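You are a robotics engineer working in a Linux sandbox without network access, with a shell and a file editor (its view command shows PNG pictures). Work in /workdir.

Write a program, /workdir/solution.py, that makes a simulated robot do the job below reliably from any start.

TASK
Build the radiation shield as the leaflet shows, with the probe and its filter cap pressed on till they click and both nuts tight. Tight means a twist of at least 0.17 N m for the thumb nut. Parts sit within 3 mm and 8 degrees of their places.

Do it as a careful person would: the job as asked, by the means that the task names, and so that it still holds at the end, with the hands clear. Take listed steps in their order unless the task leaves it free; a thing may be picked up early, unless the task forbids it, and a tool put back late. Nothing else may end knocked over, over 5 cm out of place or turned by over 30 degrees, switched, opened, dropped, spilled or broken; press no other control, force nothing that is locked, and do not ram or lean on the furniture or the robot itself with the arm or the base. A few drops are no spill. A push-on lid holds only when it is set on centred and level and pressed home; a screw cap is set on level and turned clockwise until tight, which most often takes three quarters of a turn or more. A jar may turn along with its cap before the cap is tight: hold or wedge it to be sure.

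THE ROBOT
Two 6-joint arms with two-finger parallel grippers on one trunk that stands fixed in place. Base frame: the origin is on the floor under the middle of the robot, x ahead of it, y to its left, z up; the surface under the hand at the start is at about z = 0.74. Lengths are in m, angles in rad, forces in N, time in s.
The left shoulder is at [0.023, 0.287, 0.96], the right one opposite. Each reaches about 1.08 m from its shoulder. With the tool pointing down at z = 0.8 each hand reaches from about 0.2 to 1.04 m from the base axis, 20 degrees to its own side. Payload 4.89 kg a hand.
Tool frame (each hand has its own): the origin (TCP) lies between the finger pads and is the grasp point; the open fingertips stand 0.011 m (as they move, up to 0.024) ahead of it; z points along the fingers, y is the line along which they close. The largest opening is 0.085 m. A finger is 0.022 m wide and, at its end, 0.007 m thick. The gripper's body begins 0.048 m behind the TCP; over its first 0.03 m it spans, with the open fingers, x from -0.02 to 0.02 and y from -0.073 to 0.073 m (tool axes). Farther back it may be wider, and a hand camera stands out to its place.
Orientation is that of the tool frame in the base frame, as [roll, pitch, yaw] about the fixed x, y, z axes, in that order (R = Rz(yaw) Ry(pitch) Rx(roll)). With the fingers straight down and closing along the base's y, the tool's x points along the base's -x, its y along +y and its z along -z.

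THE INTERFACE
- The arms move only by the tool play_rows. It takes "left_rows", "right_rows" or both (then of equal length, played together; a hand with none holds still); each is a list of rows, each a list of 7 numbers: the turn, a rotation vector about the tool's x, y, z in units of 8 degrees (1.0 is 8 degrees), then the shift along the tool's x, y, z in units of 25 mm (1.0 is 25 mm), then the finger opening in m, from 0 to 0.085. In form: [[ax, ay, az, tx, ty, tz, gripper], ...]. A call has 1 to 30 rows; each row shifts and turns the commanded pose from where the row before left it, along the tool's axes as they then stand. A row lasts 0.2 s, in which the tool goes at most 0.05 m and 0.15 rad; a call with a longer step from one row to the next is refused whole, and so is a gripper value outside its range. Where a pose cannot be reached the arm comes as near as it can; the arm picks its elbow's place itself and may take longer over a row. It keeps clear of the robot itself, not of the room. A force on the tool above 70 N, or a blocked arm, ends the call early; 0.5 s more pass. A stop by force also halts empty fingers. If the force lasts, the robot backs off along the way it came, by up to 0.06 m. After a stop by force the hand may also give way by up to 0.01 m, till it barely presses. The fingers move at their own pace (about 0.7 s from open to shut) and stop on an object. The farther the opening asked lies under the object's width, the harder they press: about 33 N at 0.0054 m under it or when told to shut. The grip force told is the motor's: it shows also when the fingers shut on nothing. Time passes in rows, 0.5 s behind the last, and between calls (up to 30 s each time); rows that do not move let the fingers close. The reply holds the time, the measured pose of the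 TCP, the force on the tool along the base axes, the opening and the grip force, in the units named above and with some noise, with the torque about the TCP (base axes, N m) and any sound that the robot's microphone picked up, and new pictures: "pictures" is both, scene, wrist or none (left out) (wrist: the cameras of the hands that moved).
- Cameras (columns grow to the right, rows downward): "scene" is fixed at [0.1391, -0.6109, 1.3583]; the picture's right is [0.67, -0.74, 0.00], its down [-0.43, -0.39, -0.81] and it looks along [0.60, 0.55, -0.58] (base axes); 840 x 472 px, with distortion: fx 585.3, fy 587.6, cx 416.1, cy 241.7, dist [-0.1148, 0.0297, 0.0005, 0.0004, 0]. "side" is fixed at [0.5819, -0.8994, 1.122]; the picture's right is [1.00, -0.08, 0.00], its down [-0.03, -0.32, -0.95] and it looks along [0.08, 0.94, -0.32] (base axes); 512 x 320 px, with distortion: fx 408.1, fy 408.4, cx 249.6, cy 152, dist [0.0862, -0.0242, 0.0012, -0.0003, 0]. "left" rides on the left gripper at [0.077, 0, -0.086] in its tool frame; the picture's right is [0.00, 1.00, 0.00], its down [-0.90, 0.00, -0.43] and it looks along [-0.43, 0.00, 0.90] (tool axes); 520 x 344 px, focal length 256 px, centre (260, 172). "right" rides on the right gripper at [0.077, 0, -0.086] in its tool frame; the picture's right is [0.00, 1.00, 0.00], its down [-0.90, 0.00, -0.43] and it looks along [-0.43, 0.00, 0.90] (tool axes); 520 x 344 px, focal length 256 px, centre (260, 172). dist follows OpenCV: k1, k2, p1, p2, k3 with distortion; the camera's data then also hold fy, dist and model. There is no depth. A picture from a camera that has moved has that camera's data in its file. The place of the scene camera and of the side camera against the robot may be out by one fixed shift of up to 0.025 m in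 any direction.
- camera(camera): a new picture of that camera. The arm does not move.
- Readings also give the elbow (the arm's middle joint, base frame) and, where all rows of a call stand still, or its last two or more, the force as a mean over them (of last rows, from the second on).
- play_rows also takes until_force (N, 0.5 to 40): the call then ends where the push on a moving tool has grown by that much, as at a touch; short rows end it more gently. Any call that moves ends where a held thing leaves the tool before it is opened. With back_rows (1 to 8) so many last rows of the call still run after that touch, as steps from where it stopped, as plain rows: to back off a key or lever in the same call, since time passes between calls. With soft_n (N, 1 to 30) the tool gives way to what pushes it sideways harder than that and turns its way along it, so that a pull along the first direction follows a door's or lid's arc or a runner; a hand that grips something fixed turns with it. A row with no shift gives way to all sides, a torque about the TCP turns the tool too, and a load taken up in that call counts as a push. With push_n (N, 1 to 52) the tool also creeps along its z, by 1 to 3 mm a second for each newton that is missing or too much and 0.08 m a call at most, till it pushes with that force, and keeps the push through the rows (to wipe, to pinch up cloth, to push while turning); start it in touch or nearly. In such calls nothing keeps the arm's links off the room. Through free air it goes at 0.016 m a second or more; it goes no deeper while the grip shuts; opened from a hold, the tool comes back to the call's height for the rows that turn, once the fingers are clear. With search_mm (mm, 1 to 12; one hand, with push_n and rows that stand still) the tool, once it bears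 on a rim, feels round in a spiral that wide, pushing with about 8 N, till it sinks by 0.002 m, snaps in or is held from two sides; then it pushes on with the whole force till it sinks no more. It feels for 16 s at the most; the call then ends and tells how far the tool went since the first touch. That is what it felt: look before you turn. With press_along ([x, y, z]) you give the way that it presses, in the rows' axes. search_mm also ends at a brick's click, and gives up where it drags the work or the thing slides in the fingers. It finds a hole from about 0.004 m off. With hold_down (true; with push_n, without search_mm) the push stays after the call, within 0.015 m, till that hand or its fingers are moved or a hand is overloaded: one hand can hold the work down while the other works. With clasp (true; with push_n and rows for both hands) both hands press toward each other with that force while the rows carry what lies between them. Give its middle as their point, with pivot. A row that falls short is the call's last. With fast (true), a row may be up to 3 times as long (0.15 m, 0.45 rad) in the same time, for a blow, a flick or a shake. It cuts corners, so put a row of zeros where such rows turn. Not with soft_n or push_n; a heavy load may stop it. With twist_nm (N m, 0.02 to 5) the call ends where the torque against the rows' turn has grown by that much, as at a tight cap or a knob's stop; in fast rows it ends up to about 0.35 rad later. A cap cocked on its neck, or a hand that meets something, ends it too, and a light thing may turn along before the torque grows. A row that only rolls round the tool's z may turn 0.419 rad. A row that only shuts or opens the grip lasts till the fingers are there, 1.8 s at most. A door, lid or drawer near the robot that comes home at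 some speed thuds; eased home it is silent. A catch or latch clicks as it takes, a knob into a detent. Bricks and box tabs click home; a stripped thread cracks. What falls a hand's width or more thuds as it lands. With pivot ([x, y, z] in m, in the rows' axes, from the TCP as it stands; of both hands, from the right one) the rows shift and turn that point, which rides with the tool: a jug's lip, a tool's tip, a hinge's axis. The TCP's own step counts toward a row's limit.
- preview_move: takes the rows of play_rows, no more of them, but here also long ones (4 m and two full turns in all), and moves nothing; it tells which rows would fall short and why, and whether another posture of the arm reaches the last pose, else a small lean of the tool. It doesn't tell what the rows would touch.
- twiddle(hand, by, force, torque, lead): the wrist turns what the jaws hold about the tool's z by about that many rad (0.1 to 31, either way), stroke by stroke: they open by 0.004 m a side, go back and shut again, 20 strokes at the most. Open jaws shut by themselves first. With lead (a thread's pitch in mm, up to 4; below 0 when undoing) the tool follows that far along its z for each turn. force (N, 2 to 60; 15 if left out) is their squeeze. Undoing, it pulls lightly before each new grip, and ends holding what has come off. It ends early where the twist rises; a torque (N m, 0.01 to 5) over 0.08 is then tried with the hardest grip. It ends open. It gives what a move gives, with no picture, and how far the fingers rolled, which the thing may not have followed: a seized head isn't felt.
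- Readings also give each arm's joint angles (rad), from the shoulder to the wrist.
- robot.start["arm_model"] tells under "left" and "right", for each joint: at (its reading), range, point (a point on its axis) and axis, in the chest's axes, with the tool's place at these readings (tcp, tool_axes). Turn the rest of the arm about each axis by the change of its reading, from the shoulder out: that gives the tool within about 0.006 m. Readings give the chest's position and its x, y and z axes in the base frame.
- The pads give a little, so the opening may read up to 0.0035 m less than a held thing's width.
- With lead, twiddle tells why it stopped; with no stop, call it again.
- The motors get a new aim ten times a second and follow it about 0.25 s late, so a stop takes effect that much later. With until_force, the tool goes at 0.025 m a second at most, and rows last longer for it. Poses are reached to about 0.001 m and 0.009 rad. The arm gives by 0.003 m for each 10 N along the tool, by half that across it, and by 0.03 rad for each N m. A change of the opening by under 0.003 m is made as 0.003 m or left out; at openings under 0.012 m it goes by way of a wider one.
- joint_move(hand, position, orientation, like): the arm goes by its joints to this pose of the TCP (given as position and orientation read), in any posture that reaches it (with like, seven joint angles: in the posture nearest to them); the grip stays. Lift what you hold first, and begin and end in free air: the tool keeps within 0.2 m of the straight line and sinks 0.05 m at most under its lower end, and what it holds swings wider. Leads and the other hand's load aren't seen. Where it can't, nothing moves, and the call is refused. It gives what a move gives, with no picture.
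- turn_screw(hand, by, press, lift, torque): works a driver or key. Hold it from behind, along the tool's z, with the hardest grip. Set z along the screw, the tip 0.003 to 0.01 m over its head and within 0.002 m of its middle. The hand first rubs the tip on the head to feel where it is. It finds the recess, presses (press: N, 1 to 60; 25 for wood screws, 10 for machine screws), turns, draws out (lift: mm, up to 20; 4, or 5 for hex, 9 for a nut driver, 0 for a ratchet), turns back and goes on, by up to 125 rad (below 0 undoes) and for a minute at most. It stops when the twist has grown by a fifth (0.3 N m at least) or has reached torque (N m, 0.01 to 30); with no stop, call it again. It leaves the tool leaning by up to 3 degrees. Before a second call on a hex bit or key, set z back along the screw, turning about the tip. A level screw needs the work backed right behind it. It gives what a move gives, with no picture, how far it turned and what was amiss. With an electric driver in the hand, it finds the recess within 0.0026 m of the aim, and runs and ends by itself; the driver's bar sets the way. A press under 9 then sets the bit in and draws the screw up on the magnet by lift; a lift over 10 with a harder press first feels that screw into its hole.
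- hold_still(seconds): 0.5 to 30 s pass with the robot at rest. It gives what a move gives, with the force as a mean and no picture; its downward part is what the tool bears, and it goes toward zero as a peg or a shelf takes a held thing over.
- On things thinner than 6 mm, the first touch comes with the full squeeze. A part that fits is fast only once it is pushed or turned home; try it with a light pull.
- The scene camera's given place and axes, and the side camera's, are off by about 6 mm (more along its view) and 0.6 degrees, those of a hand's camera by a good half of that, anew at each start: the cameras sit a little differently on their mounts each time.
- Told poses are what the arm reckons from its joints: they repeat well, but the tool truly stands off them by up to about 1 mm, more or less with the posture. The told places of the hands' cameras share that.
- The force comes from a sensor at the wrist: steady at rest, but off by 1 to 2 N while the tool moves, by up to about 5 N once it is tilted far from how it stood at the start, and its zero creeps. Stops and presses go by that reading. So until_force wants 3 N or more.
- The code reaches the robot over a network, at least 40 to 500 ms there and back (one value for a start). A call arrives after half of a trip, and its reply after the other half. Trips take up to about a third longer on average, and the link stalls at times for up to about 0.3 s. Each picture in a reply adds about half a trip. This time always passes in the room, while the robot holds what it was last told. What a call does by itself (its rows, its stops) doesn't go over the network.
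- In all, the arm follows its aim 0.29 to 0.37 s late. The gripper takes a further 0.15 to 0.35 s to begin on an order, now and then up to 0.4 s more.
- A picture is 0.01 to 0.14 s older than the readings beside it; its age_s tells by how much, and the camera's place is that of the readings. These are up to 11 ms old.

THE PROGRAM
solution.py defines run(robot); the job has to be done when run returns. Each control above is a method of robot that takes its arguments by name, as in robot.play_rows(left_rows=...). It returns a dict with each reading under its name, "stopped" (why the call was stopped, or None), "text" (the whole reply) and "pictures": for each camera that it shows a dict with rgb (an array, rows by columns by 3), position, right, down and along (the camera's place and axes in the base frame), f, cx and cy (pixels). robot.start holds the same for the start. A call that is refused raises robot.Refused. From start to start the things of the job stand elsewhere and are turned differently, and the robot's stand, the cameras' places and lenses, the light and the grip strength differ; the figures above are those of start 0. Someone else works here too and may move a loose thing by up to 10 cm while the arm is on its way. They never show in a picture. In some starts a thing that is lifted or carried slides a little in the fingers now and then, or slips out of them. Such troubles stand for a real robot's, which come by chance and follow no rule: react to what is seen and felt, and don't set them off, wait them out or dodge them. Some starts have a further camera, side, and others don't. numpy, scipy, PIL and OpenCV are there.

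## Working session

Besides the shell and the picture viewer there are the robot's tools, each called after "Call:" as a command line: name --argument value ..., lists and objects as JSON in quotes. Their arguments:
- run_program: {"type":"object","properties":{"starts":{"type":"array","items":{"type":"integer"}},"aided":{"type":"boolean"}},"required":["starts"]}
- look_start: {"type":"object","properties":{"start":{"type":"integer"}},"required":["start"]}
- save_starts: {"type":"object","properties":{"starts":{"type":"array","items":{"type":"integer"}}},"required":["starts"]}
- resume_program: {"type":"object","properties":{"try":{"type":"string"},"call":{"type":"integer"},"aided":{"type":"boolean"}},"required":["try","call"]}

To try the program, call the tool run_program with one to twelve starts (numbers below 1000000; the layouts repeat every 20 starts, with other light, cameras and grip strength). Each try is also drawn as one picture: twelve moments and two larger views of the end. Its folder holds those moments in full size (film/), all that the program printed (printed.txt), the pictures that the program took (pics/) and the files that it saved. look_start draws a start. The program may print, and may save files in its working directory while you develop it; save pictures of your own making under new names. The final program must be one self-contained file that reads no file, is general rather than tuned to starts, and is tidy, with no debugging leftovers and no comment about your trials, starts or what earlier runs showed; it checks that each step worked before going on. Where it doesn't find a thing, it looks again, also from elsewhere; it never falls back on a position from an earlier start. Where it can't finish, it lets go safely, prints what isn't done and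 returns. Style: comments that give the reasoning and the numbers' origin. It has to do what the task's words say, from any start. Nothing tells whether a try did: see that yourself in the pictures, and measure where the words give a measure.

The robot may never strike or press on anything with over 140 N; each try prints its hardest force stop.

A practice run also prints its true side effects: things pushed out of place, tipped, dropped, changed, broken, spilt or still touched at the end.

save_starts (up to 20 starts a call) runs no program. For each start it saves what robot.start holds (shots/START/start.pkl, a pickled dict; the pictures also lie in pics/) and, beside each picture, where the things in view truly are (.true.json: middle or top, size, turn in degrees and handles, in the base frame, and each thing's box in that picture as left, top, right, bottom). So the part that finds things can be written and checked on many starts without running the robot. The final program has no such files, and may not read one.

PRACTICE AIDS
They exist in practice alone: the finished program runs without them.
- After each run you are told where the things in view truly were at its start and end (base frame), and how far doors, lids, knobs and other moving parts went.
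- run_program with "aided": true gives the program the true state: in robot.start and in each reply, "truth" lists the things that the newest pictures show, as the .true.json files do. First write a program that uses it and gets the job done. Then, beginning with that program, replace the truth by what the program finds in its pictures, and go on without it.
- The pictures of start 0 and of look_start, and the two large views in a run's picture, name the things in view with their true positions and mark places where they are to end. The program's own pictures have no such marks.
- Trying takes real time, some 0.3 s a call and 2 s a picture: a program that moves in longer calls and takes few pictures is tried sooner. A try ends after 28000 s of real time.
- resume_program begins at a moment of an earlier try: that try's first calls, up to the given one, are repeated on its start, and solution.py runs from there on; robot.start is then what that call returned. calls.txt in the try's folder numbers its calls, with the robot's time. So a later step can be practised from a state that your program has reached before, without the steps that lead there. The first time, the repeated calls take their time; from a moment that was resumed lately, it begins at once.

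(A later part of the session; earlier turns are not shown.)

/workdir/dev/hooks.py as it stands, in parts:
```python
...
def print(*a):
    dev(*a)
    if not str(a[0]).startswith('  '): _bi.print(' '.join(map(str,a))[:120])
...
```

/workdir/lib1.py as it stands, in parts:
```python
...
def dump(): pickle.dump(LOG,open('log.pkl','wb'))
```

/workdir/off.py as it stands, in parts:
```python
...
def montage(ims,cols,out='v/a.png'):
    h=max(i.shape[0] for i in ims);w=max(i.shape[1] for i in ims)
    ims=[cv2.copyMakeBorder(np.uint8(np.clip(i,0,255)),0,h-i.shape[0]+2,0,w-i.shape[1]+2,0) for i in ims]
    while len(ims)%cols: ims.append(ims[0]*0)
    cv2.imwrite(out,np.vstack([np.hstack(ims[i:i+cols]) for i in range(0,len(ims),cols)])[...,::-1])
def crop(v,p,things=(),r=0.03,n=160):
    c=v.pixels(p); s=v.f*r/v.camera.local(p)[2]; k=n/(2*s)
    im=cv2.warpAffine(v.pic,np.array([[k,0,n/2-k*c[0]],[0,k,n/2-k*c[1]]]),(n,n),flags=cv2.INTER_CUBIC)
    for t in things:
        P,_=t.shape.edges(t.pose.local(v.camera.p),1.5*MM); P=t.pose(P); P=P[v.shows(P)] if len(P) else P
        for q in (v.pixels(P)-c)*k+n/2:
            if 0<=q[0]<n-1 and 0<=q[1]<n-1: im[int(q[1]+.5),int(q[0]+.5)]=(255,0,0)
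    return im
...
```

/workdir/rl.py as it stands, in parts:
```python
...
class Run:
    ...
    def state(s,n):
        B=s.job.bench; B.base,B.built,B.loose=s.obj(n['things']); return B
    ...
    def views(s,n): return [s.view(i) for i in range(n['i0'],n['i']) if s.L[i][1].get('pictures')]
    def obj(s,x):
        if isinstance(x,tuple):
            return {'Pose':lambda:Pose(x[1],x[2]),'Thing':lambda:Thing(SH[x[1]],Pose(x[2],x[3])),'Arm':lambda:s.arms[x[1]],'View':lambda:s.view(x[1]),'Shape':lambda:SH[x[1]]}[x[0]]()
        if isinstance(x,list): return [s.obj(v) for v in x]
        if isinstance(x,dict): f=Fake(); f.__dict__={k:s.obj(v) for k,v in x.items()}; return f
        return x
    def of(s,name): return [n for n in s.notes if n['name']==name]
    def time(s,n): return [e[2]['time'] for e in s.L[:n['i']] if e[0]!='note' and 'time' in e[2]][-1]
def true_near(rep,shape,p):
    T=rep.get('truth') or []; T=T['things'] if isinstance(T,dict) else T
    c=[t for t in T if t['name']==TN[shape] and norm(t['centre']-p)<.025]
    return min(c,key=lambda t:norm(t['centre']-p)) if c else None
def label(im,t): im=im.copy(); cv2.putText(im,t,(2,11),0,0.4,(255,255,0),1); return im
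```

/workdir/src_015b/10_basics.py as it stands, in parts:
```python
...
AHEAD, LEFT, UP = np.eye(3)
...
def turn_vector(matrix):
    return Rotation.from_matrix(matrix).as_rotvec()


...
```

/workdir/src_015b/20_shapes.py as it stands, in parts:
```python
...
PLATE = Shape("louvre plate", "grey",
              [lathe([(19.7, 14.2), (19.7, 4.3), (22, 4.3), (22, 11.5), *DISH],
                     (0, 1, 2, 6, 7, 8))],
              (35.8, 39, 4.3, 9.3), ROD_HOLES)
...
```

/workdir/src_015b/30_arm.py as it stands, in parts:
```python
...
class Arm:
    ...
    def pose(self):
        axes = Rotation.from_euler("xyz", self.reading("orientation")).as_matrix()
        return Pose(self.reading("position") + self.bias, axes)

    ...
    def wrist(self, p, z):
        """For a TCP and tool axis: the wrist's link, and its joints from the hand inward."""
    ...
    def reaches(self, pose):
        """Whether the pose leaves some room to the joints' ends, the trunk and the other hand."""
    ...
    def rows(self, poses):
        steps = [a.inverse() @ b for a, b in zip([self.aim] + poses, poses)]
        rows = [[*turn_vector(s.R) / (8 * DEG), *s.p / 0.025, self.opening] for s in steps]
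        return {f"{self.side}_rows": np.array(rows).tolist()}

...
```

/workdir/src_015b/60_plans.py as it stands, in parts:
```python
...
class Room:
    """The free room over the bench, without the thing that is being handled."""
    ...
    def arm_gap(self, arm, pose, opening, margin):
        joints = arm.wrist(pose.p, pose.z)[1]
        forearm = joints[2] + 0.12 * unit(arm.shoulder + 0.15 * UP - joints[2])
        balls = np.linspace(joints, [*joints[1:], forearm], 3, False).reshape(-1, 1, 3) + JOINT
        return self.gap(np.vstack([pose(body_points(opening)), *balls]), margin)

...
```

```bash
cd /workdir && cat > q1.py <<'E'
exec(open('rl.py').read())
R=Run('019_115')
for i,e in enumerate(R.L):
    if e[0]=='play_rows' and 280<e[2]['time']<318:
        kw=e[1]; r=e[2]; rows=np.array(kw.get('right_rows',kw.get('left_rows')))
        print(i,r['time'],len(rows),{k:v for k,v in kw.items() if 'rows' not in k},'op',rows[-1,6].round(4),np.array(r['right_position'])*1000,r['right_width'],r['right_force'],r['stopped'])
        if r['stopped'] and 'limit' in r['stopped']: print(rows); print(r['text'][:600])
E
python q1.py
cat > q2.py <<'E'
exec(open('rl.py').read())
R=Run('019_409')
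ims=[]
for n in R.notes:
    t=R.time(n)
    if 420<t<600 and n['name'] in('pick','sight','is_home'):
        print(n['name'],t,n['i0'],n['i'])
        if n['name']=='sight':
            v=R.obj(n['before'][1]); th=R.obj(n['result'])
            ims.append(label(crop(v,th.middle,[th],0.085,420),'sight %d'%t))
            tr=true_near(v.reply,PLATE,th.middle); print(th.middle*1000, np.degrees(turn_vector(th.pose.R)), tr)
        else:
            for v in R.views(n): ims.append(label(crop(v,R.job.bench.base.middle+.03*UP if n['name']!='pick' else np.array([.495,.135,.757]),[],0.085,420),n['name']))
montage(ims,4)
E
python q2.py
```

```text
90 282.9 29 {'pictures': 'wrist'} op 0.085 [378.8 -21.  892.6] 0.0848 [0.1, 0.6, -0.2] None
91 287.0 15 {'pictures': 'wrist'} op 0.085 [435.3 -81.8 892.4] 0.0848 [-0.4, 0.4, 0.2] None
93 291.6 18 {'pictures': 'wrist'} op 0.0 [444.  -28.9 881.1] 0.0 [-1.9, 1.2, 2.2] stopped in row 13 (right hand): the force on the tool passed its limit at 70 N (the readings are from after the stop); the commanded pose is now the measured one
[[ 0.   -0.   -0.    0.    0.    0.    0.  ]
 [ 0.    0.    0.    0.    0.    0.    0.  ]
 [-0.01  0.21 -0.91 -0.05  0.23  0.08  0.  ]
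 [-0.04  0.21 -0.9  -0.08  0.22  0.06  0.  ]
 [-0.06  0.2  -0.9  -0.09  0.22  0.15  0.  ]
 [-0.09  0.19 -0.89 -0.13  0.2   0.09  0.  ]
 [-0.11  0.18 -0.89 -0.16  0.18  0.09  0.  ]
 [-0.13  0.16 -0.89 -0.18  0.16  0.09  0.  ]
 [-0.15  0.14 -0.88 -0.2   0.13  0.09  0.  ]
 [-0.17  0.12 -0.88 -0.21  0.1   0.08  0.  ]
 [-0.18  0.1  -0.88 -0.23  0.07  0.08  0.  ]
 [-0.19  0.08 -0.87 -0.23  0.04  0.08  0.  ]
 [-0.2   0.06 -0.87 -0.24  0.01  0.08  0.  ]
 [-0.21  0.03 -0.87 -0.24 -0.02  0.08  0.  ]
 [ 0.   -0.   -0.    0.    0.    0.    0.  ]
 [ 0.    0.    0.   -0.    0.    0.    0.  ]
 [-0.    0.   -0.    0.    0.    0.    0.  ]
 [ 0.    0.    0.    0.    0.    0.    0.  ]]
time: 291.6
left_position: [0.3598, 0.5502, 1.0494]
left_orientation: [-3.138, 0.004, -3.14]
left_force: [-0.5, -0.4, -0.3]
left_ft_torque: [0.04, -0.06, 0.01]
left_width: 0.0852
left_grasp_force: 0.2
left_joint angles: [-0.836, -0.466, 0.0, 2.161, 1.695, 1.566, -0.833]
left_elbow: [-0.0631, 0.2738, 1.3399]
right_position: [0.444, -0.0289, 0.8811]
right_orientation: [-3.065, 0.03, -1.941]
right_force: [-1.9, 1.2, 2.2]
right_ft_torque: [-0.03, 0.03, -0.02]
right_width: 0.0
right_grasp_force: 0.0
right_joint angles: [0.567, 0.281, 0.0, 1.99, 2.34, 1.616, -0.634]
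right_elbow: [0.156, -0.3511, 1.3
95 295.8 16 {'pictures': 'wrist'} op 0.085 [436.3  61.4 893.4] 0.0852 [-0.4, 0.4, 0.8] None
96 298.9 10 {'pictures': 'wrist'} op 0.085 [435.6 -81.4 893. ] 0.0852 [0.2, 0.2, 0.6] None
98 304.3 18 {'pictures': 'wrist'} op 0.0 [451.4 -10.6 870.3] 0.0 [0.2, 0.5, 0.9] None
99 308.2 15 {'until_force': 4.0} op 0.0 [452.1 -10.5 845.1] 0.0 [0.0, 0.8, 1.8] stopped in row 15 (right hand): the force on the tool changed by as much as was asked; the commanded pose now lies on the row's line, as far along as the tool got
100 310.6 8 {'push_n': 15} op 0.0 [452.1 -10.1 844.8] 0.0 [-1.2, 1.8, 14.4] None
101 313.0 8 {'push_n': 25} op 0.0 [452.6  -9.6 844.6] 0.0 [-3.4, 1.1, 26.6] None
102 315.4 8 {'push_n': 35} op 0.0 [452.5  -9.2 843.4] 0.0 [-3.0, -0.5, 35.6] None
103 317.7 8 {'push_n': 3} op 0.0 [451.2 -10.3 843.8] 0.0 [-0.3, 2.2, 3.5] None
pick 443.6 149 153
sight 448.5 155 155
[448.76  -9.03 865.13] [ 0.61  5.29 -6.75] {'name': 'louvre plate', 'centre': [0.449, -0.01, 0.865], 'size': [0.109, 0.109, 0.014], 'yaw': -90.0, 'tilt': 5, 'foot_top_z': [0.852, 0.878]}
sight 456.2 161 161
[450.43  -9.49 869.81] [-0.1   0.05 -0.11] {'name': 'louvre plate', 'centre': [0.45, -0.01, 0.87], 'size': [0.109, 0.109, 0.014], 'yaw': -83.0, 'tilt': 0, 'foot_top_z': [0.862, 0.877]}
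sight 494.2 191 191
[450.23  -9.52 870.59] [-0.29 -0.54  0.58] {'name': 'louvre plate', 'centre': [0.45, -0.01, 0.871], 'size': [0.109, 0.109, 0.014], 'yaw': -83.0, 'tilt': 1, 'foot_top_z': [0.862, 0.879]}
is_home 591.8 238 243
```

View /workdir/v/a.png

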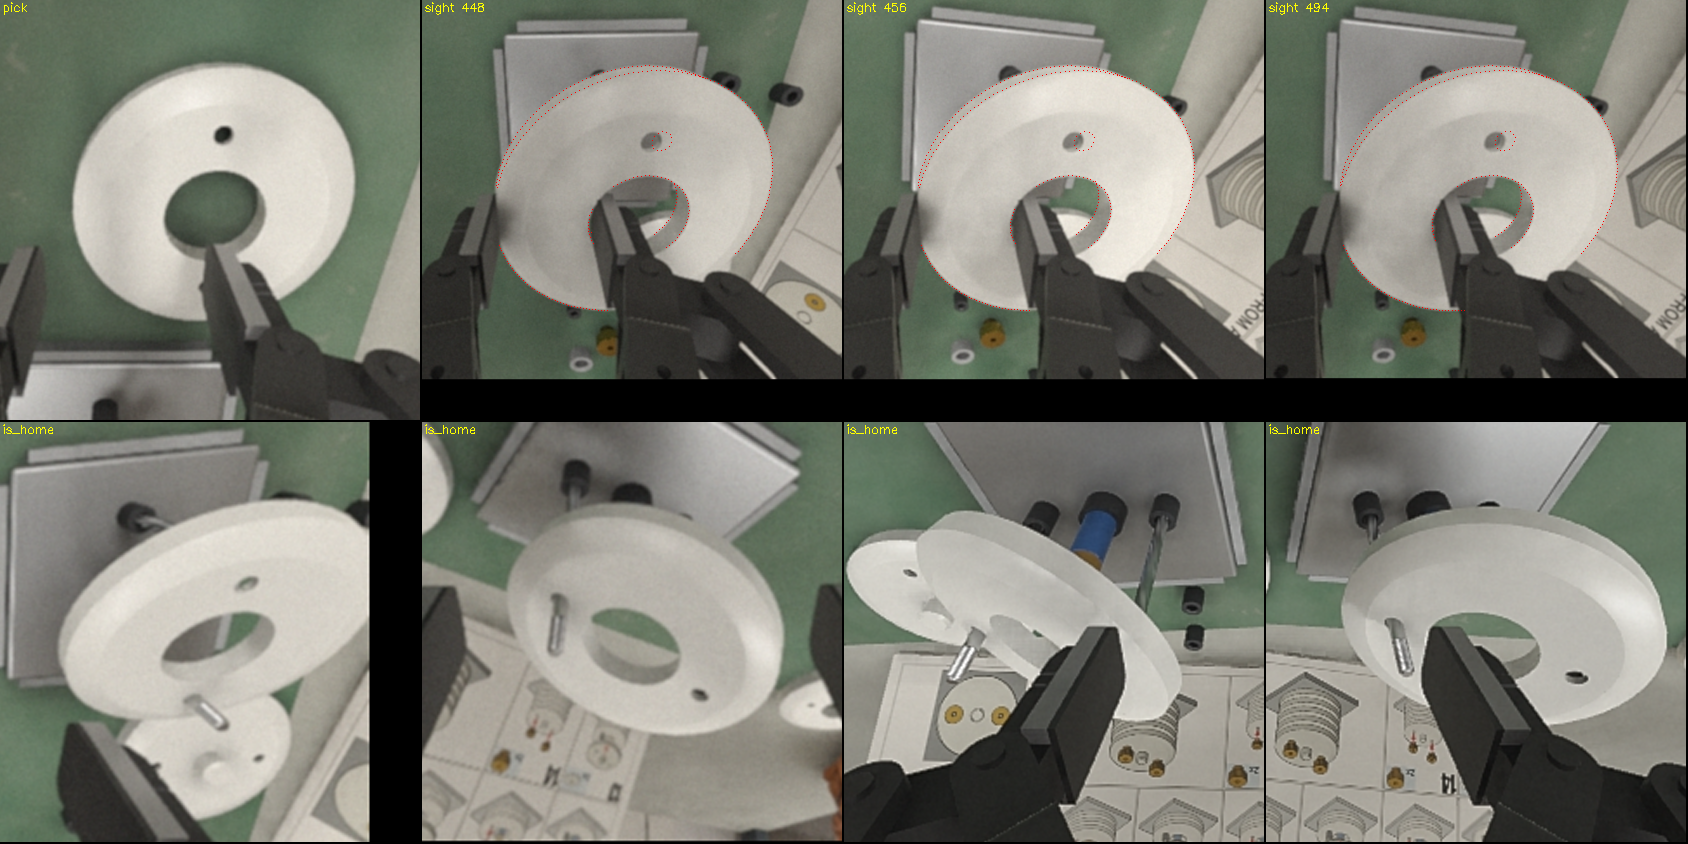

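```bash
cd /workdir && grep -n -B6 -A32 "has shifted" runs/019_start118/dev.txt | cut -c1-150; echo; grep -n -B32 -A8 "did not go on" runs/019_start405/dev.txt | cut -c1-150; echo; for r in 015 018 019; do cat runs/${r}_*/dev.txt | awk '$2=="try" && $5>4 {print $3}' | sort -n | uniq -c | tr '\n' ';'; echo; done
```

```text
95- 863    try 0 depth 49.9 short -0.6 [-0.2  0.3] [ 1.  -0.3 -0.1]
96- 872    base [550.4 -59.5] 0.4 0.69 2
97- 872    built spacer [-0.2  0.3 -0.1] 2.5 [0.52 0.33 0.19] 0.1 2
98- 884 PICK louvre plate left at [683. 239. 756.] lean 10 t-9>0 az-89 x0 d4 g5 dr5
99- 888    hover 0.85 [-0.1 -0.   0. ]
100- 902    sight 0.29 [ 1.6 -1.   1.3] [-3.2 -1.8 -0.3] 38.4 0.29
101: 902 Trouble with louvre plate 4: the louvre plate has shifted in the hand.
102-1008 PICK louvre plate left at [680. 238. 757.] lean 10 t-10>0 az-74 x0 d4 g5 dr5
103-1013    hover 0.85 [-0.   0.   0.1]
104-1026    sight 0.67 [-0.4  0.9 -0.2] [ 0.   0.2 -1.6] 38.9 0.67
105-1031    try 0 depth 1.5 short 28.7 [ 0.4 -0.5] [-0.7 -0.2  0. ]
106-1034    sight 0.67 [ 0.   0.1 -0.4] [-0.5  1.5 -0.5] 38.9 0.67
107-1038    try 1 depth 0.7 short 29.5 [ 0.  -0.6] [-0.5 -0.3  1.5]
108-1043    try 2 depth 1.3 short 28.9 [-0.1 -0.6] [-1.5 -0.4  1.2]
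109-1048    try 3 depth 0.1 short 30.1 [ 0.2 -0.4] [-1.   0.5  1.3]
110-1053    try 4 depth 0.7 short 29.5 [-0.  -0.1] [-0.8  0.4  1.2]
111-1058    try 5 depth 1.1 short 29.1 [-0.1 -0.3] [-0.4 -0.3  0.2]
112-1063    try 6 depth 1.0 short 29.2 [-0.5 -0.2] [-0.8  0.3  2.1]
113-1068    try 7 depth 1.3 short 28.9 [ 0.4 -0.1] [-0.4 -0.1 -0.3]
114-1072    sight 0.66 [-0.1 -0.  -0.8] [-0.8  0.4  0.4] 38.9 0.66
115-1076    try 8 depth 0.3 short 29.9 [ 0.6 -0.2] [-1.  -0.3  1.3]
116-1081    try 9 depth -0.1 short 30.3 [ 0.2 -0.3] [-0.8  0.1  1.4]
117-1086    try 10 depth 0.4 short 29.8 [-0.1 -0.8] [-0.8 -0.2  0.1]
118-1091    try 11 depth 0.3 short 29.9 [-0.5  0.3] [-0.9 -0.2  1. ]
119-1096    try 12 depth 0.0 short 30.2 [-0.1 -0.1] [-0.8 -0.2  1.5]
120-1101    try 13 depth 0.3 short 29.9 [ 0.1 -0.1] [-0.6 -0.1  1. ]
121-1106    try 14 depth 0.1 short 30.1 [-0.1  0.1] [-0.4  0.1  1.5]
122-1111    try 15 depth 0.0 short 30.2 [-0.3  0.9] [-0.8 -0.4  1.9]
123-1116    try 16 depth 0.2 short 30.0 [-0.1  0. ] [-0.7  0.1  1.3]
124-1120    try 17 depth -0.2 short 30.4 [-0.2 -0.3] [-1.1 -0.3  1.7]
125-1125    try 18 depth 0.1 short 30.1 [ 0.2 -0.1] [-0.4 -0.4  1.5]
126-1130    try 19 depth 0.4 short 29.8 [-0.2 -0.2] [-0.5 -0.6  0.4]
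127-1131 Trouble with louvre plate 4: the louvre plate did not go on.
128-1235 PICK louvre plate left at [681. 238. 757.] lean 10 t-8>0 az-104 x0 d4 g5 dr5
129-1239    hover 0.85 [-0.1  0.   0. ]
130-1252    sight 0.76 [ 0.1  0.8 -0.3] [-0.4 -0.4  0. ] 38.9 0.76
131-1260    try 0 depth 30.8 short -0.6 [-0.7  0.1] [-0.1  0.  -0.1]
132-1270    base [550. -60.] 0.2 0.72 2
133-1270    built louvre plate [ 0.1  0.1 -0.4] 0.1 [0.73 0.72 0.3 ] 0.3 2

162-1461    #508 right hand out of reach, approached as far as the arm can: row 1 (row 1: joint 4 at its end (1 is at the shoul
163-1462    #509 right hand out of reach, approached as far as the arm can: row 1 (row 1: joint 4 at its end (1 is at the shoul
164-1464    #510 right hand out of reach, approached as far as the arm can: row 6 (row 6: joint 4 at its end (1 is at the shoul
165-1464    try 11 depth -2.0 short 26.0 [4.2 1.8] [-1.2  1.6 -4.8]
166-1469    #514 right hand out of reach, approached as far as the arm can: row 3 (row 3: joint 4 at its end (1 is at the shoul
167-1469    try 12 depth -3.8 short 27.8 [2.5 2.3] [-1.4  1.6 -5.1]
168-1472    #516 right hand out of reach, approached as far as the arm can: row 2 (row 2: joint 4 at its end (1 is at the shoul
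169-1472    #517 right hand out of reach, approached as far as the arm can: row 1 (row 1: joint 4 at its end (1 is at the shoul
170-1474    #518 right hand out of reach, approached as far as the arm can: row 5 (row 5: joint 4 at its end (1 is at the shoul
171-1474    try 13 depth -4.5 short 28.5 [4.3 1.4] [-1.3  1.4 -5.2]
172-1477    #520 right hand out of reach, approached as far as the arm can: row 1 (row 1: joint 4 at its end (1 is at the shoul
173-1478    #521 right hand out of reach, approached as far as the arm can: row 1 (row 1: joint 4 at its end (1 is at the shoul
174-1480    #522 right hand out of reach, approached as far as the arm can: row 5 (row 5: joint 4 at its end (1 is at the shoul
175-1480    try 14 depth -5.8 short 29.8 [3.9 2.7] [-1.1  1.9 -5. ]
176-1483    #525 right hand out of reach, approached as far as the arm can: row 1 (row 1: joint 4 at its end (1 is at the shoul
177-1485    #526 right hand out of reach, approached as far as the arm can: row 6 (row 6: joint 4 at its end (1 is at the shoul
178-1485    try 15 depth -2.2 short 26.2 [2.9 2. ] [-2.1  1.8 -5.1]
179-1487    #528 right hand out of reach, approached as far as the arm can: row 1 (row 1: joint 4 at its end (1 is at the shoul
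180-1488    #529 right hand out of reach, approached as far as the arm can: row 1 (row 1: joint 4 at its end (1 is at the shoul
181-1491    #530 right hand out of reach, approached as far as the arm can: row 6 (row 6: joint 4 at its end (1 is at the shoul
182-1491    try 16 depth -2.6 short 26.6 [3.9 3. ] [-1.7  1.6 -4.9]
183-1494    #533 right hand out of reach, approached as far as the arm can: row 1 (row 1: joint 4 at its end (1 is at the shoul
184-1496    #534 right hand out of reach, approached as far as the arm can: row 6 (row 6: joint 4 at its end (1 is at the shoul
185-1496    try 17 depth -2.9 short 26.9 [2.8 2. ] [-1.1  1.8 -4.8]
186-1498    #536 right hand out of reach, approached as far as the arm can: row 1 (row 1: joint 4 at its end (1 is at the shoul
187-1500    #537 right hand out of reach, approached as far as the arm can: row 1 (row 1: joint 4 at its end (1 is at the shoul
188-1502    #538 right hand out of reach, approached as far as the arm can: row 6 (row 6: joint 4 at its end (1 is at the shoul
189-1502    try 18 depth -1.0 short 25.0 [2.6 2.7] [-1.6  1.7 -4.8]
190-1504    #540 right hand out of reach, approached as far as the arm can: row 1 (row 1: joint 4 at its end (1 is at the shoul
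191-1505    #541 right hand out of reach, approached as far as the arm can: row 1 (row 1: joint 4 at its end (1 is at the shoul
192-1507    #542 right hand out of reach, approached as far as the arm can: row 5 (row 5: joint 4 at its end (1 is at the shoul
193-1507    try 19 depth -3.8 short 27.8 [4.5 0.9] [-1.6  1.3 -5.2]
194:1508 Trouble with the right spacer under the roof: the spacer did not go on.
195-1615 PICK spacer right at [ 497. -390.  756.] lean 0 t-15>-14 az-74 x6 d0 g4 dr0
196-1625    hover 0.75 [-0. -0.  0.]
197-1637    sight 0.84 [-0.1  0.  -0. ] [-0. -0. -0.] 14.0 0.84
198-1637    base [ 501.4 -109.1] 0.7 0.73 1
199-1645    try 0 depth 32.3 short 0.1 [-0.5 -0.7] [0.5 0.6 0.8]
200-1656    base [ 501.  -109.4] 0.3 0.69 2
201-1656    built spacer [ 0.5 -0.2 -0.4] 0.8 [0.5  0.33 0.21] 0.09 2
202-1665 PICK spacer right at [ 584. -461.  756.] lean 90 t15>-74 az75 x0 d2 g5 dr8

    133 0;      3 1;      2 2;
    170 0;
    204 0;      2 1;      1 16;
```

```bash
cd /workdir && sed -n 118,140p runs/019_start405/dev.txt | cut -c1-190; grep -c "out of reach\|leant" runs/01[589]*/dev.txt | grep -v ":0"; cat > q1.py <<'E'
exec(open('rl.py').read())
R=Run('019_405')
for i,e in enumerate(R.L):
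    if e[0]=='play_rows' and 1375<e[2]['time']<1425:
        kw=e[1]; r=e[2]; a=R.arms['right']; a.reply=r
        print(i,r['time'],np.array(r['right_position'])*1000,np.array(r['right_joint angles']),a.pose.z,a.reaches(a.pose),[l[:200] for l in r['text'].split('\n') if 'reach' in l])
print([ (j['range']) for j in R.L[0][2]['arm_model']['right']['joints']] if 'joints' in R.L[0][2]['arm_model']['right'] else R.L[0][2]['arm_model']['right'])
E
python q1.py
cat > q2.py <<'E'
exec(open('rl.py').read())
R=Run('019_118')
ims=[]
for n in R.notes:
    t=R.time(n)
    if 880<t<1260 and n['name'] in('pick','sight'):
        print(n['name'],t,n['i0'],n['i'])
        if n['name']=='sight':
            v=R.obj(n['before'][1]); th=R.obj(n['result'])
            ims.append(label(crop(v,th.middle,[th],0.075,380),'sight %d'%t))
            tr=true_near(v.reply,PLATE,th.middle); print(th.middle*1000, np.degrees(turn_vector(th.pose.R)), tr)
        else:
            th=R.obj(n['after'][0]).thing
            for v in R.views(n): ims.append(label(crop(v,th.middle,[th],0.075,380),n['name']))
montage(ims,4)
E
python q2.py
```

```text
1396    #461 right hand out of reach, approached as far as the arm can: row 2 (row 2: joint 4 at its end (1 is at the shoul
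1398    #462 right hand out of reach, approached as far as the arm can: row 6 (row 6: joint 4 at its end (1 is at the shoul
1398    try 0 depth -4.8 short 28.8 [2.6 1.6] [-1.9  1.8 -5.2]
1402    sight 0.76 [0. 0. 0.] [-0.  0.  0.] 12.9 0.76
1402    base [ 501.7 -108.5] 0.3 0.81 1
1403    #466 right hand out of reach, approached as far as the arm can: row 1 (row 1: joint 4 at its end (1 is at the shoul
1404    #467 right hand out of reach, approached as far as the arm can: row 2 (row 2: joint 4 at its end (1 is at the shoul
1407    #468 right hand out of reach, approached as far as the arm can: row 6 (row 6: joint 4 at its end (1 is at the shoul
1407    try 1 depth -3.9 short 27.9 [2.9 1.8] [-1.3  1.8 -5.6]
1409    #470 right hand out of reach, approached as far as the arm can: row 1 (row 1: joint 4 at its end (1 is at the shoul
1410    #471 right hand out of reach, approached as far as the arm can: row 1 (row 1: joint 4 at its end (1 is at the shoul
1412    #472 right hand out of reach, approached as far as the arm can: row 6 (row 6: joint 4 at its end (1 is at the shoul
1412    try 2 depth -3.5 short 27.5 [3.9 2.8] [-2.2  1.3 -4.4]
1416    #475 right hand out of reach, approached as far as the arm can: row 1 (row 1: joint 4 at its end (1 is at the shoul
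1418    #476 right hand out of reach, approached as far as the arm can: row 6 (row 6: joint 4 at its end (1 is at the shoul
1418    try 3 depth -2.3 short 26.3 [3.9 1.3] [-1.6  1.6 -5.4]
1420    #478 right hand out of reach, approached as far as the arm can: row 1 (row 1: joint 4 at its end (1 is at the shoul
1421    #479 right hand out of reach, approached as far as the arm can: row 1 (row 1: joint 4 at its end (1 is at the shoul
1423    #480 right hand out of reach, approached as far as the arm can: row 6 (row 6: joint 4 at its end (1 is at the shoul
1423    try 4 depth -2.7 short 26.7 [3.4 1.9] [-2.   1.5 -5.5]
1425    #482 right hand out of reach, approached as far as the arm can: row 1 (row 1: joint 4 at its end (1 is at the shoul
1426    #483 right hand out of reach, approached as far as the arm can: row 1 (row 1: joint 4 at its end (1 is at the shoul
1429    #484 right hand out of reach, approached as far as the arm can: row 6 (row 6: joint 4 at its end (1 is at the shoul
runs/015_start106/dev.txt:1
runs/019_start405/dev.txt:53
runs/019_start417/dev.txt:2
453 1380.9 [ 587.9 -461.5  822.5] [-0.33  0.45  0.    1.84  2.04  1.59 -0.07] [-0.25  0.07 -0.97] True []
454 1382.3 [ 588.2 -461.4  803.9] [-0.33  0.48  0.    1.86  2.08  1.59 -0.08] [-0.25  0.06 -0.97] True []
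455 1385.0 [ 588.1 -461.5  778.4] [-0.33  0.53  0.    1.87  2.14  1.59 -0.08] [-0.25  0.06 -0.97] True []
456 1386.7 [ 588.1 -461.6  778.4] [-0.33  0.53  0.    1.87  2.14  1.59 -0.08] [-0.25  0.06 -0.97] True []
458 1393.7 [ 482.5 -153.2  884.3] [ 0.07  0.91  0.    2.58  4.76  1.13 -0.12] [ 0.83  0.48 -0.27] True []
460 1394.9 [ 482.5 -153.2  884.4] [ 0.07  0.91  0.    2.58  4.76  1.13 -0.12] [ 0.83  0.48 -0.27] True ['right hand out of reach, approached as far as the arm can: row 1 (row 1: joint 4 at its end (1 is at the shoulder); short by 0.008 m and 0.017 rad)']
461 1396.2 [ 484.  -152.   880.7] [ 0.07  0.92  0.    2.57  4.76  1.14 -0.12] [ 0.83  0.48 -0.27] True ['right hand out of reach, approached as far as the arm can: row 2 (row 2: joint 4 at its end (1 is at the shoulder); short by 0.007 m and 0.017 rad)']
462 1398.3 [ 484.4 -151.4  874.8] [ 0.08  0.93  0.    2.57  4.76  1.15 -0.13] [ 0.83  0.48 -0.28] True ['right hand out of reach, approached as far as the arm can: row 6 (row 6: joint 4 at its end (1 is at the shoulder); short by 0.003 m and 0.0 rad)']
463 1399.5 [ 484.6 -151.4  883.3] [ 0.08  0.9   0.    2.58  4.74  1.14 -0.13] [ 0.83  0.48 -0.27] True []
464 1402.0 [ 483.  -152.5  884.7] [ 0.07  0.91  0.    2.58  4.76  1.12 -0.13] [ 0.83  0.49 -0.26] True []
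466 1403.2 [ 483.  -152.6  884.8] [ 0.07  0.91  0.    2.58  4.76  1.12 -0.13] [ 0.83  0.49 -0.26] True ['right hand out of reach, approached as far as the arm can: row 1 (row 1: joint 4 at its end (1 is at the shoulder); short by 0.008 m and 0.0 rad)']
467 1404.5 [ 484.3 -152.3  880.2] [ 0.07  0.92  0.    2.57  4.77  1.12 -0.13] [ 0.83  0.49 -0.26] True ['right hand out of reach, approached as far as the arm can: row 2 (row 2: joint 4 at its end (1 is at the shoulder); short by 0.007 m and 0.017 rad)']
468 1406.6 [ 485.1 -151.3  873.9] [ 0.07  0.94  0.    2.56  4.76  1.13 -0.13] [ 0.83  0.49 -0.27] True ['right hand out of reach, approached as far as the arm can: row 6 (row 6: joint 4 at its end (1 is at the shoulder); short by 0.003 m and 0.0 rad)']
469 1407.7 [ 485.6 -151.3  883.4] [ 0.07  0.9   0.    2.58  4.74  1.13 -0.13] [ 0.83  0.49 -0.27] True []
470 1409.0 [ 483.1 -152.2  880. ] [ 0.07  0.92  0.    2.58  4.76  1.14 -0.13] [ 0.83  0.48 -0.27] True ['right hand out of reach, approached as far as the arm can: row 1 (row 1: joint 4 at its end (1 is at the shoulder); short by 0.004 m and 0.017 rad)']
471 1410.1 [ 483.2 -152.4  879.3] [ 0.07  0.92  0.    2.58  4.76  1.14 -0.13] [ 0.83  0.48 -0.27] True ['right hand out of reach, approached as far as the arm can: row 1 (row 1: joint 4 at its end (1 is at the shoulder); short by 0.006 m and 0.017 rad)']
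472 1412.2 [ 484.6 -151.2  873.5] [ 0.08  0.94  0.    2.56  4.77  1.14 -0.13] [ 0.83  0.48 -0.27] True ['right hand out of reach, approached as far as the arm can: row 6 (row 6: joint 4 at its end (1 is at the shoulder); short by 0.003 m and 0.017 rad)']
473 1413.3 [ 484.6 -151.3  882.2] [ 0.07  0.9   0.    2.58  4.73  1.13 -0.14] [ 0.83  0.49 -0.28] True []
474 1414.6 [ 485.6 -151.8  878.3] [ 0.07  0.92  0.    2.57  4.76  1.13 -0.13] [ 0.83  0.49 -0.27] True []
475 1415.6 [ 485.6 -151.8  878.2] [ 0.07  0.92  0.    2.57  4.76  1.13 -0.13] [ 0.83  0.49 -0.27] True ['right hand out of reach, approached as far as the arm can: row 1 (row 1: joint 4 at its end (1 is at the shoulder); short by 0.005 m and 0.017 rad)']
476 1417.8 [ 487.6 -150.9  872.3] [ 0.07  0.94  0.    2.56  4.76  1.13 -0.13] [ 0.83  0.49 -0.27] True ['right hand out of reach, approached as far as the arm can: row 6 (row 6: joint 4 at its end (1 is at the shoulder); short by 0.003 m and 0.017 rad)']
477 1418.8 [ 486.8 -150.6  881.2] [ 0.07  0.91  0.    2.57  4.74  1.13 -0.13] [ 0.83  0.49 -0.27] True []
478 1420.0 [ 484.7 -153.2  879.4] [ 0.07  0.92  0.    2.57  4.76  1.12 -0.13] [ 0.83  0.49 -0.27] True ['right hand out of reach, approached as far as the arm can: row 1 (row 1: joint 4 at its end (1 is at the shoulder); short by 0.004 m and 0.0 rad)']
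479 1421.0 [ 484.4 -153.4  878.4] [ 0.07  0.93  0.    2.57  4.76  1.12 -0.13] [ 0.83  0.49 -0.27] True ['right hand out of reach, approached as far as the arm can: row 1 (row 1: joint 4 at its end (1 is at the shoulder); short by 0.006 m and 0.017 rad)']
480 1423.2 [ 485.6 -152.9  872.7] [ 0.07  0.94  0.    2.57  4.76  1.13 -0.14] [ 0.83  0.49 -0.28] True ['right hand out of reach, approached as far as the arm can: row 6 (row 6: joint 4 at its end (1 is at the shoulder); short by 0.004 m and 0.017 rad)']
481 1424.3 [ 485.9 -152.9  881.1] [ 0.07  0.9   0.    2.58  4.74  1.13 -0.14] [ 0.83  0.49 -0.28] True []
{'at': [-0.51924, 0.01972, 0.0, 1.82579, 1.84621, 1.56957, -0.51871], 'range': [[-2.96706, 2.96706], [-1.65806, 1.95477], [0.0, 0.0], [0.03491, 2.86234], [-1.15192, 4.76475], [-2.96706, 2.96706], [-3.05433, 3.05433]], 'point': [[0.06, -0.42, 0.0], [0.1285, -0.3002, 0.0], [0.1285, -0.3002, 0.0], [0.0708, -0.4181, 0.4249], [0.3983, -0.6053, 0.3186], [0.4613, -0.495, 0.3186], [0.5483, -0.5446, 0.2186]], 'axis': [[0.0, 0.0, 1.0], [0.4962, 0.8682, 0.0], [0.0, 0.0, 0.0], [0.4962, 0.8682, 0.0], [-0.4962, -0.8682, 0.0], [-0.8682, 0.4962, -0.0007], [0.0012, 0.0008, -1.0]], 'slides': [False, False, False, False, False, False, False], 'tcp': [0.5485, -0.5445, 0.0766], 'tool_axes': [[-1.0, 0.0006, -0.0012], [0.0006, 1.0, 0.0008], [0.0012, 0.0008, -1.0]]}
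pick 894.3 335 339
sight 902.2 342 342Traceback (most recent call last):
  File "/workdir/q2.py", line 10, in <module>
    ims.append(label(crop(v,th.middle,[th],0.075,380),'sight %d'%t))
                            ^^^^^^^^^
AttributeError: 'NoneType' object has no attribute 'middle'
```

View /workdir/v/a.png

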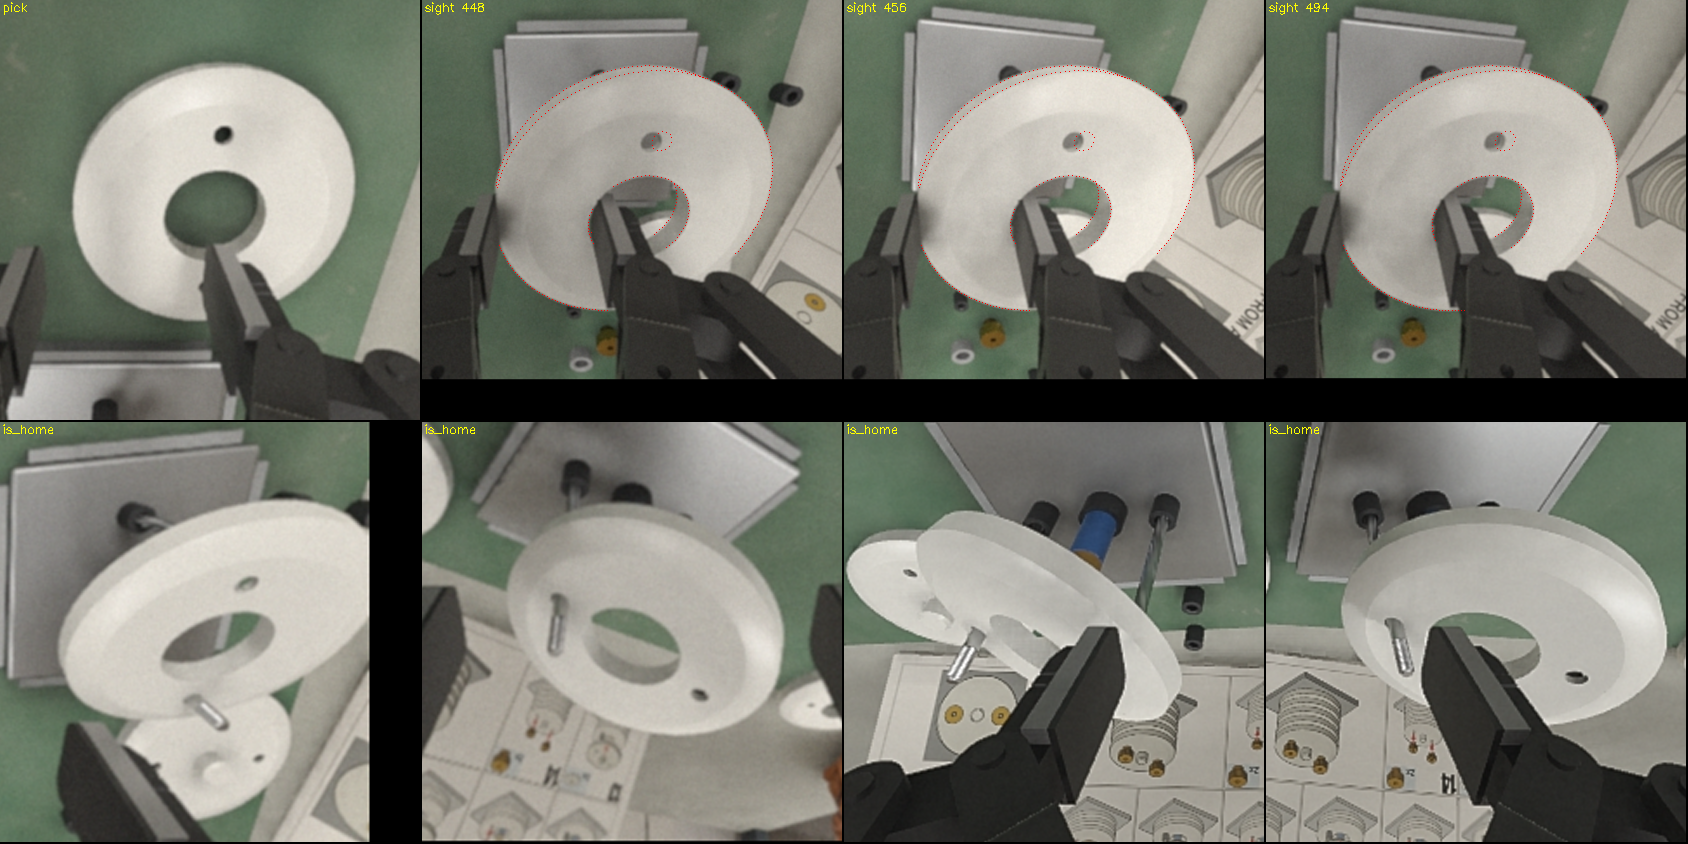

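```bash
cd /workdir && grep -B2 -A2 "out of reach\|leant" runs/019_start417/dev.txt | cut -c1-190; sed -i "s/th=R.obj(n\['result'\])/th=R.obj(n['result']) or Thing(PLATE,v.tool@R.obj(n['before'][0]).pose)/" q2.py && python q2.py
```

```text
1163    sight 0.77 [0.1 0.  0.1] [ 0.  0. -0.] 12.7 0.77
1163    base [701.6 -10.5] 0.2 0.74 1
1170    #412 the right forearm leant on something, up to 19 N
1170    try 0 depth 16.6 short 1.8 [ 0.3 -0.4] [0.8 1.  3.6]
1171    #414 the right forearm leant on something, up to 11 N
1179    base [701.1 -10.2] 0.2 0.75 2
1179    built spacer [ 0.4 -0.4 -1. ] 1.5 [0.68 0.44 0.24] 0.14 2
pick 894.3 335 339
sight 902.2 342 342
[551.38 -59.77 869.51] [0.3  0.09 0.27] {'name': 'louvre plate', 'centre': [0.551, -0.059, 0.861], 'size': [0.109, 0.109, 0.014], 'yaw': 90.0, 'tilt': 9, 'foot_top_z': [0.842, 0.879]}
pick 1018.5 371 375
sight 1026.3 378 378
[551.33 -59.73 869.81] [ 0.24 -0.12  2.01] {'name': 'louvre plate', 'centre': [0.552, -0.06, 0.87], 'size': [0.109, 0.109, 0.014], 'yaw': 90.0, 'tilt': 0, 'foot_top_z': [0.862, 0.877]}
sight 1033.8 384 384
[550.17 -59.62 870.17] [ 1.77 -0.04  0.47] {'name': 'louvre plate', 'centre': [0.551, -0.06, 0.87], 'size': [0.109, 0.109, 0.014], 'yaw': 88.0, 'tilt': 2, 'foot_top_z': [0.861, 0.879]}
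sight 1071.8 414 414
[550.52 -59.38 871.11] [ 0.76 -0.89  0.03] {'name': 'louvre plate', 'centre': [0.551, -0.06, 0.871], 'size': [0.109, 0.109, 0.014], 'yaw': 88.0, 'tilt': 1, 'foot_top_z': [0.862, 0.88]}
pick 1245.3 492 496
sight 1252.1 498 498
[549.77 -59.31 869.39] [-0.63 -0.33  0.37] {'name': 'louvre plate', 'centre': [0.55, -0.06, 0.869], 'size': [0.109, 0.109, 0.014], 'yaw': 91.0, 'tilt': 1, 'foot_top_z': [0.861, 0.877]}
```

View /workdir/v/a.png

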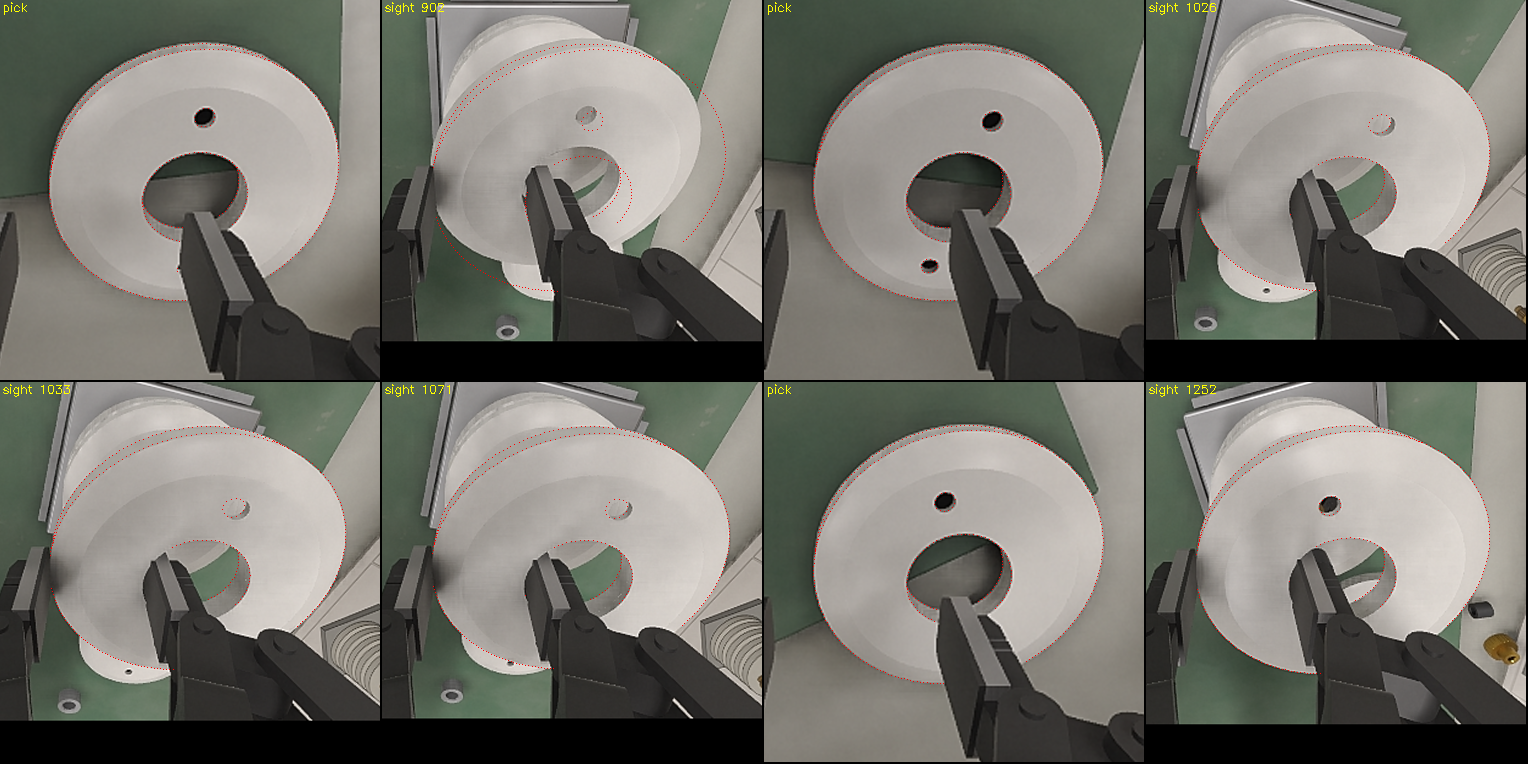

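```bash
cd /workdir && cat > q3.py <<'E'
# collects all sights into one small pickle
exec(open('rl.py').read())
out=[]
for d in sorted(glob.glob('runs/01[589]_*')):
    try: R=Run(d[5:].replace('_start','_'))
    except Exception as e: print(d,e); continue
    for n in R.of('sight'):
        i=n['before'][1][1]; rep=R.L[i][2]; side='left' if 'left_rows' in R.L[i][1] else 'right'
        first=[m for m in R.notes if m['i']<n['i']][-1]['name']!='sight'
        out.append(dict(run=R.name,t=rep['time'],side=side,rep=rep,held=n['before'][0],cal=n['cal'][side],result=n['result'],first=first))
    del R
pickle.dump(out,open('sights.pkl','wb')); print(len(out))
E
python q3.py
cat > q1.py <<'E'
exec(open('rl.py').read())
R=Run('019_417')
B=R.state([n for n in R.notes if n['i']<410][-1]); room=Room(B)
for i,e in enumerate(R.L):
    if e[0]=='play_rows' and 1155<e[2]['time']<1175:
        kw=e[1]; r=e[2]; a=R.arms['right']; a.reply=r
        print(i,r['time'],np.array(r['right_position'])*1000,np.array(r['right_joint angles']),a.pose.z,r['right_elbow'],[l[:200] for l in r['text'].split('\n') if 'leant' in l])
        print('    ',(a.wrist(a.pose.p,a.pose.z)[1]*1000).round().tolist(), round(1000*room.arm_gap(a,a.pose,.014,6),1))
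print(B.mat.p,B.mat_half)
E
python q1.py; grep PICK runs/019_start417/dev.txt | sed -n 14,18p; ls runs/019_start417/film
```

```text
runs/015_start113 list index out of range
runs/015_start114 list index out of range
566
407 1158.6 [727.3  -5.1 900.8] [ 0.51  0.8   0.    1.67  3.41  1.99 -0.73] [ 0.84  0.   -0.54] [0.3207, -0.2651, 1.2578] []
     [[524.0, -7.0, 1031.0], [472.0, -35.0, 951.0], [538.0, -152.0, 951.0]] 26.0
408 1163.4 [678.6  23.  880.2] [0.62 0.99 0.   1.66 3.9  2.17 0.18] [ 0.96 -0.   -0.26] [0.344, -0.2071, 1.194] []
     [[445.0, 23.0, 944.0], [419.0, 4.0, 849.0], [498.0, -105.0, 849.0]] 38.0
410 1164.7 [679.5  23.6 872.9] [0.62 1.   0.   1.66 3.91 2.17 0.18] [ 0.96 -0.   -0.26] [0.3472, -0.205, 1.1882] []
     [[446.0, 23.0, 936.0], [420.0, 5.0, 842.0], [498.0, -104.0, 842.0]] 30.7
411 1165.7 [679.2  22.3 870.1] [0.62 1.01 0.   1.66 3.93 2.16 0.18] [ 0.97  0.01 -0.25] [0.3491, -0.2048, 1.1861] []
     [[445.0, 19.0, 932.0], [420.0, 2.0, 836.0], [498.0, -107.0, 836.0]] 25.3
412 1169.5 [679.8  22.5 849.8] [0.62 1.05 0.   1.64 3.95 2.17 0.18] [ 0.97  0.   -0.25] [0.356, -0.1991, 1.17] ['the right forearm leant on something, up to 19 N']
     [[446.0, 21.0, 911.0], [421.0, 3.0, 816.0], [499.0, -106.0, 816.0]] 5.4
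414 1170.9 [679.4  22.5 849.2] [0.62 1.06 0.   1.64 3.94 2.17 0.18] [ 0.97  0.   -0.26] [0.356, -0.1982, 1.17] ['the right forearm leant on something, up to 11 N']
     [[446.0, 22.0, 912.0], [420.0, 4.0, 817.0], [498.0, -105.0, 817.0]] 5.9
415 1172.5 [679.5  22.5 878.6] [0.62 0.99 0.   1.66 3.9  2.17 0.18] [ 0.97  0.   -0.26] [0.3451, -0.206, 1.1921] []
     [[446.0, 22.0, 941.0], [420.0, 4.0, 846.0], [498.0, -105.0, 846.0]] 35.3
[ 0.67 -0.01  0.75] [0.16 0.36]
 925 PICK louvre plate left at [559. 368. 755.] lean 8 t6>0 az-89 x0 d4 g5 dr5
1029 PICK louvre plate left at [619. 449. 747.] lean 0 t0>0 az-89 x0 d4 g5 dr5
1089 PICK spacer right at [ 647. -396.  747.] lean 0 t0>0 az-14 x0 d5 g5 dr0
1138 PICK spacer right at [841. -74. 746.] lean 90 t-15>74 az0 x-6 d3 g5 dr14
1186 PICK roof right at [ 766. -172.  763.] lean 0 t0>0 az105 x0 d6 g5 dr0
00_0s.png
01_35s.png
02_84s.png
03_162s.png
04_243s.png
05_347s.png
06_562s.png
07_780s.png
08_972s.png
09_1138s.png
10_1452s.png
11_1694s.png
```

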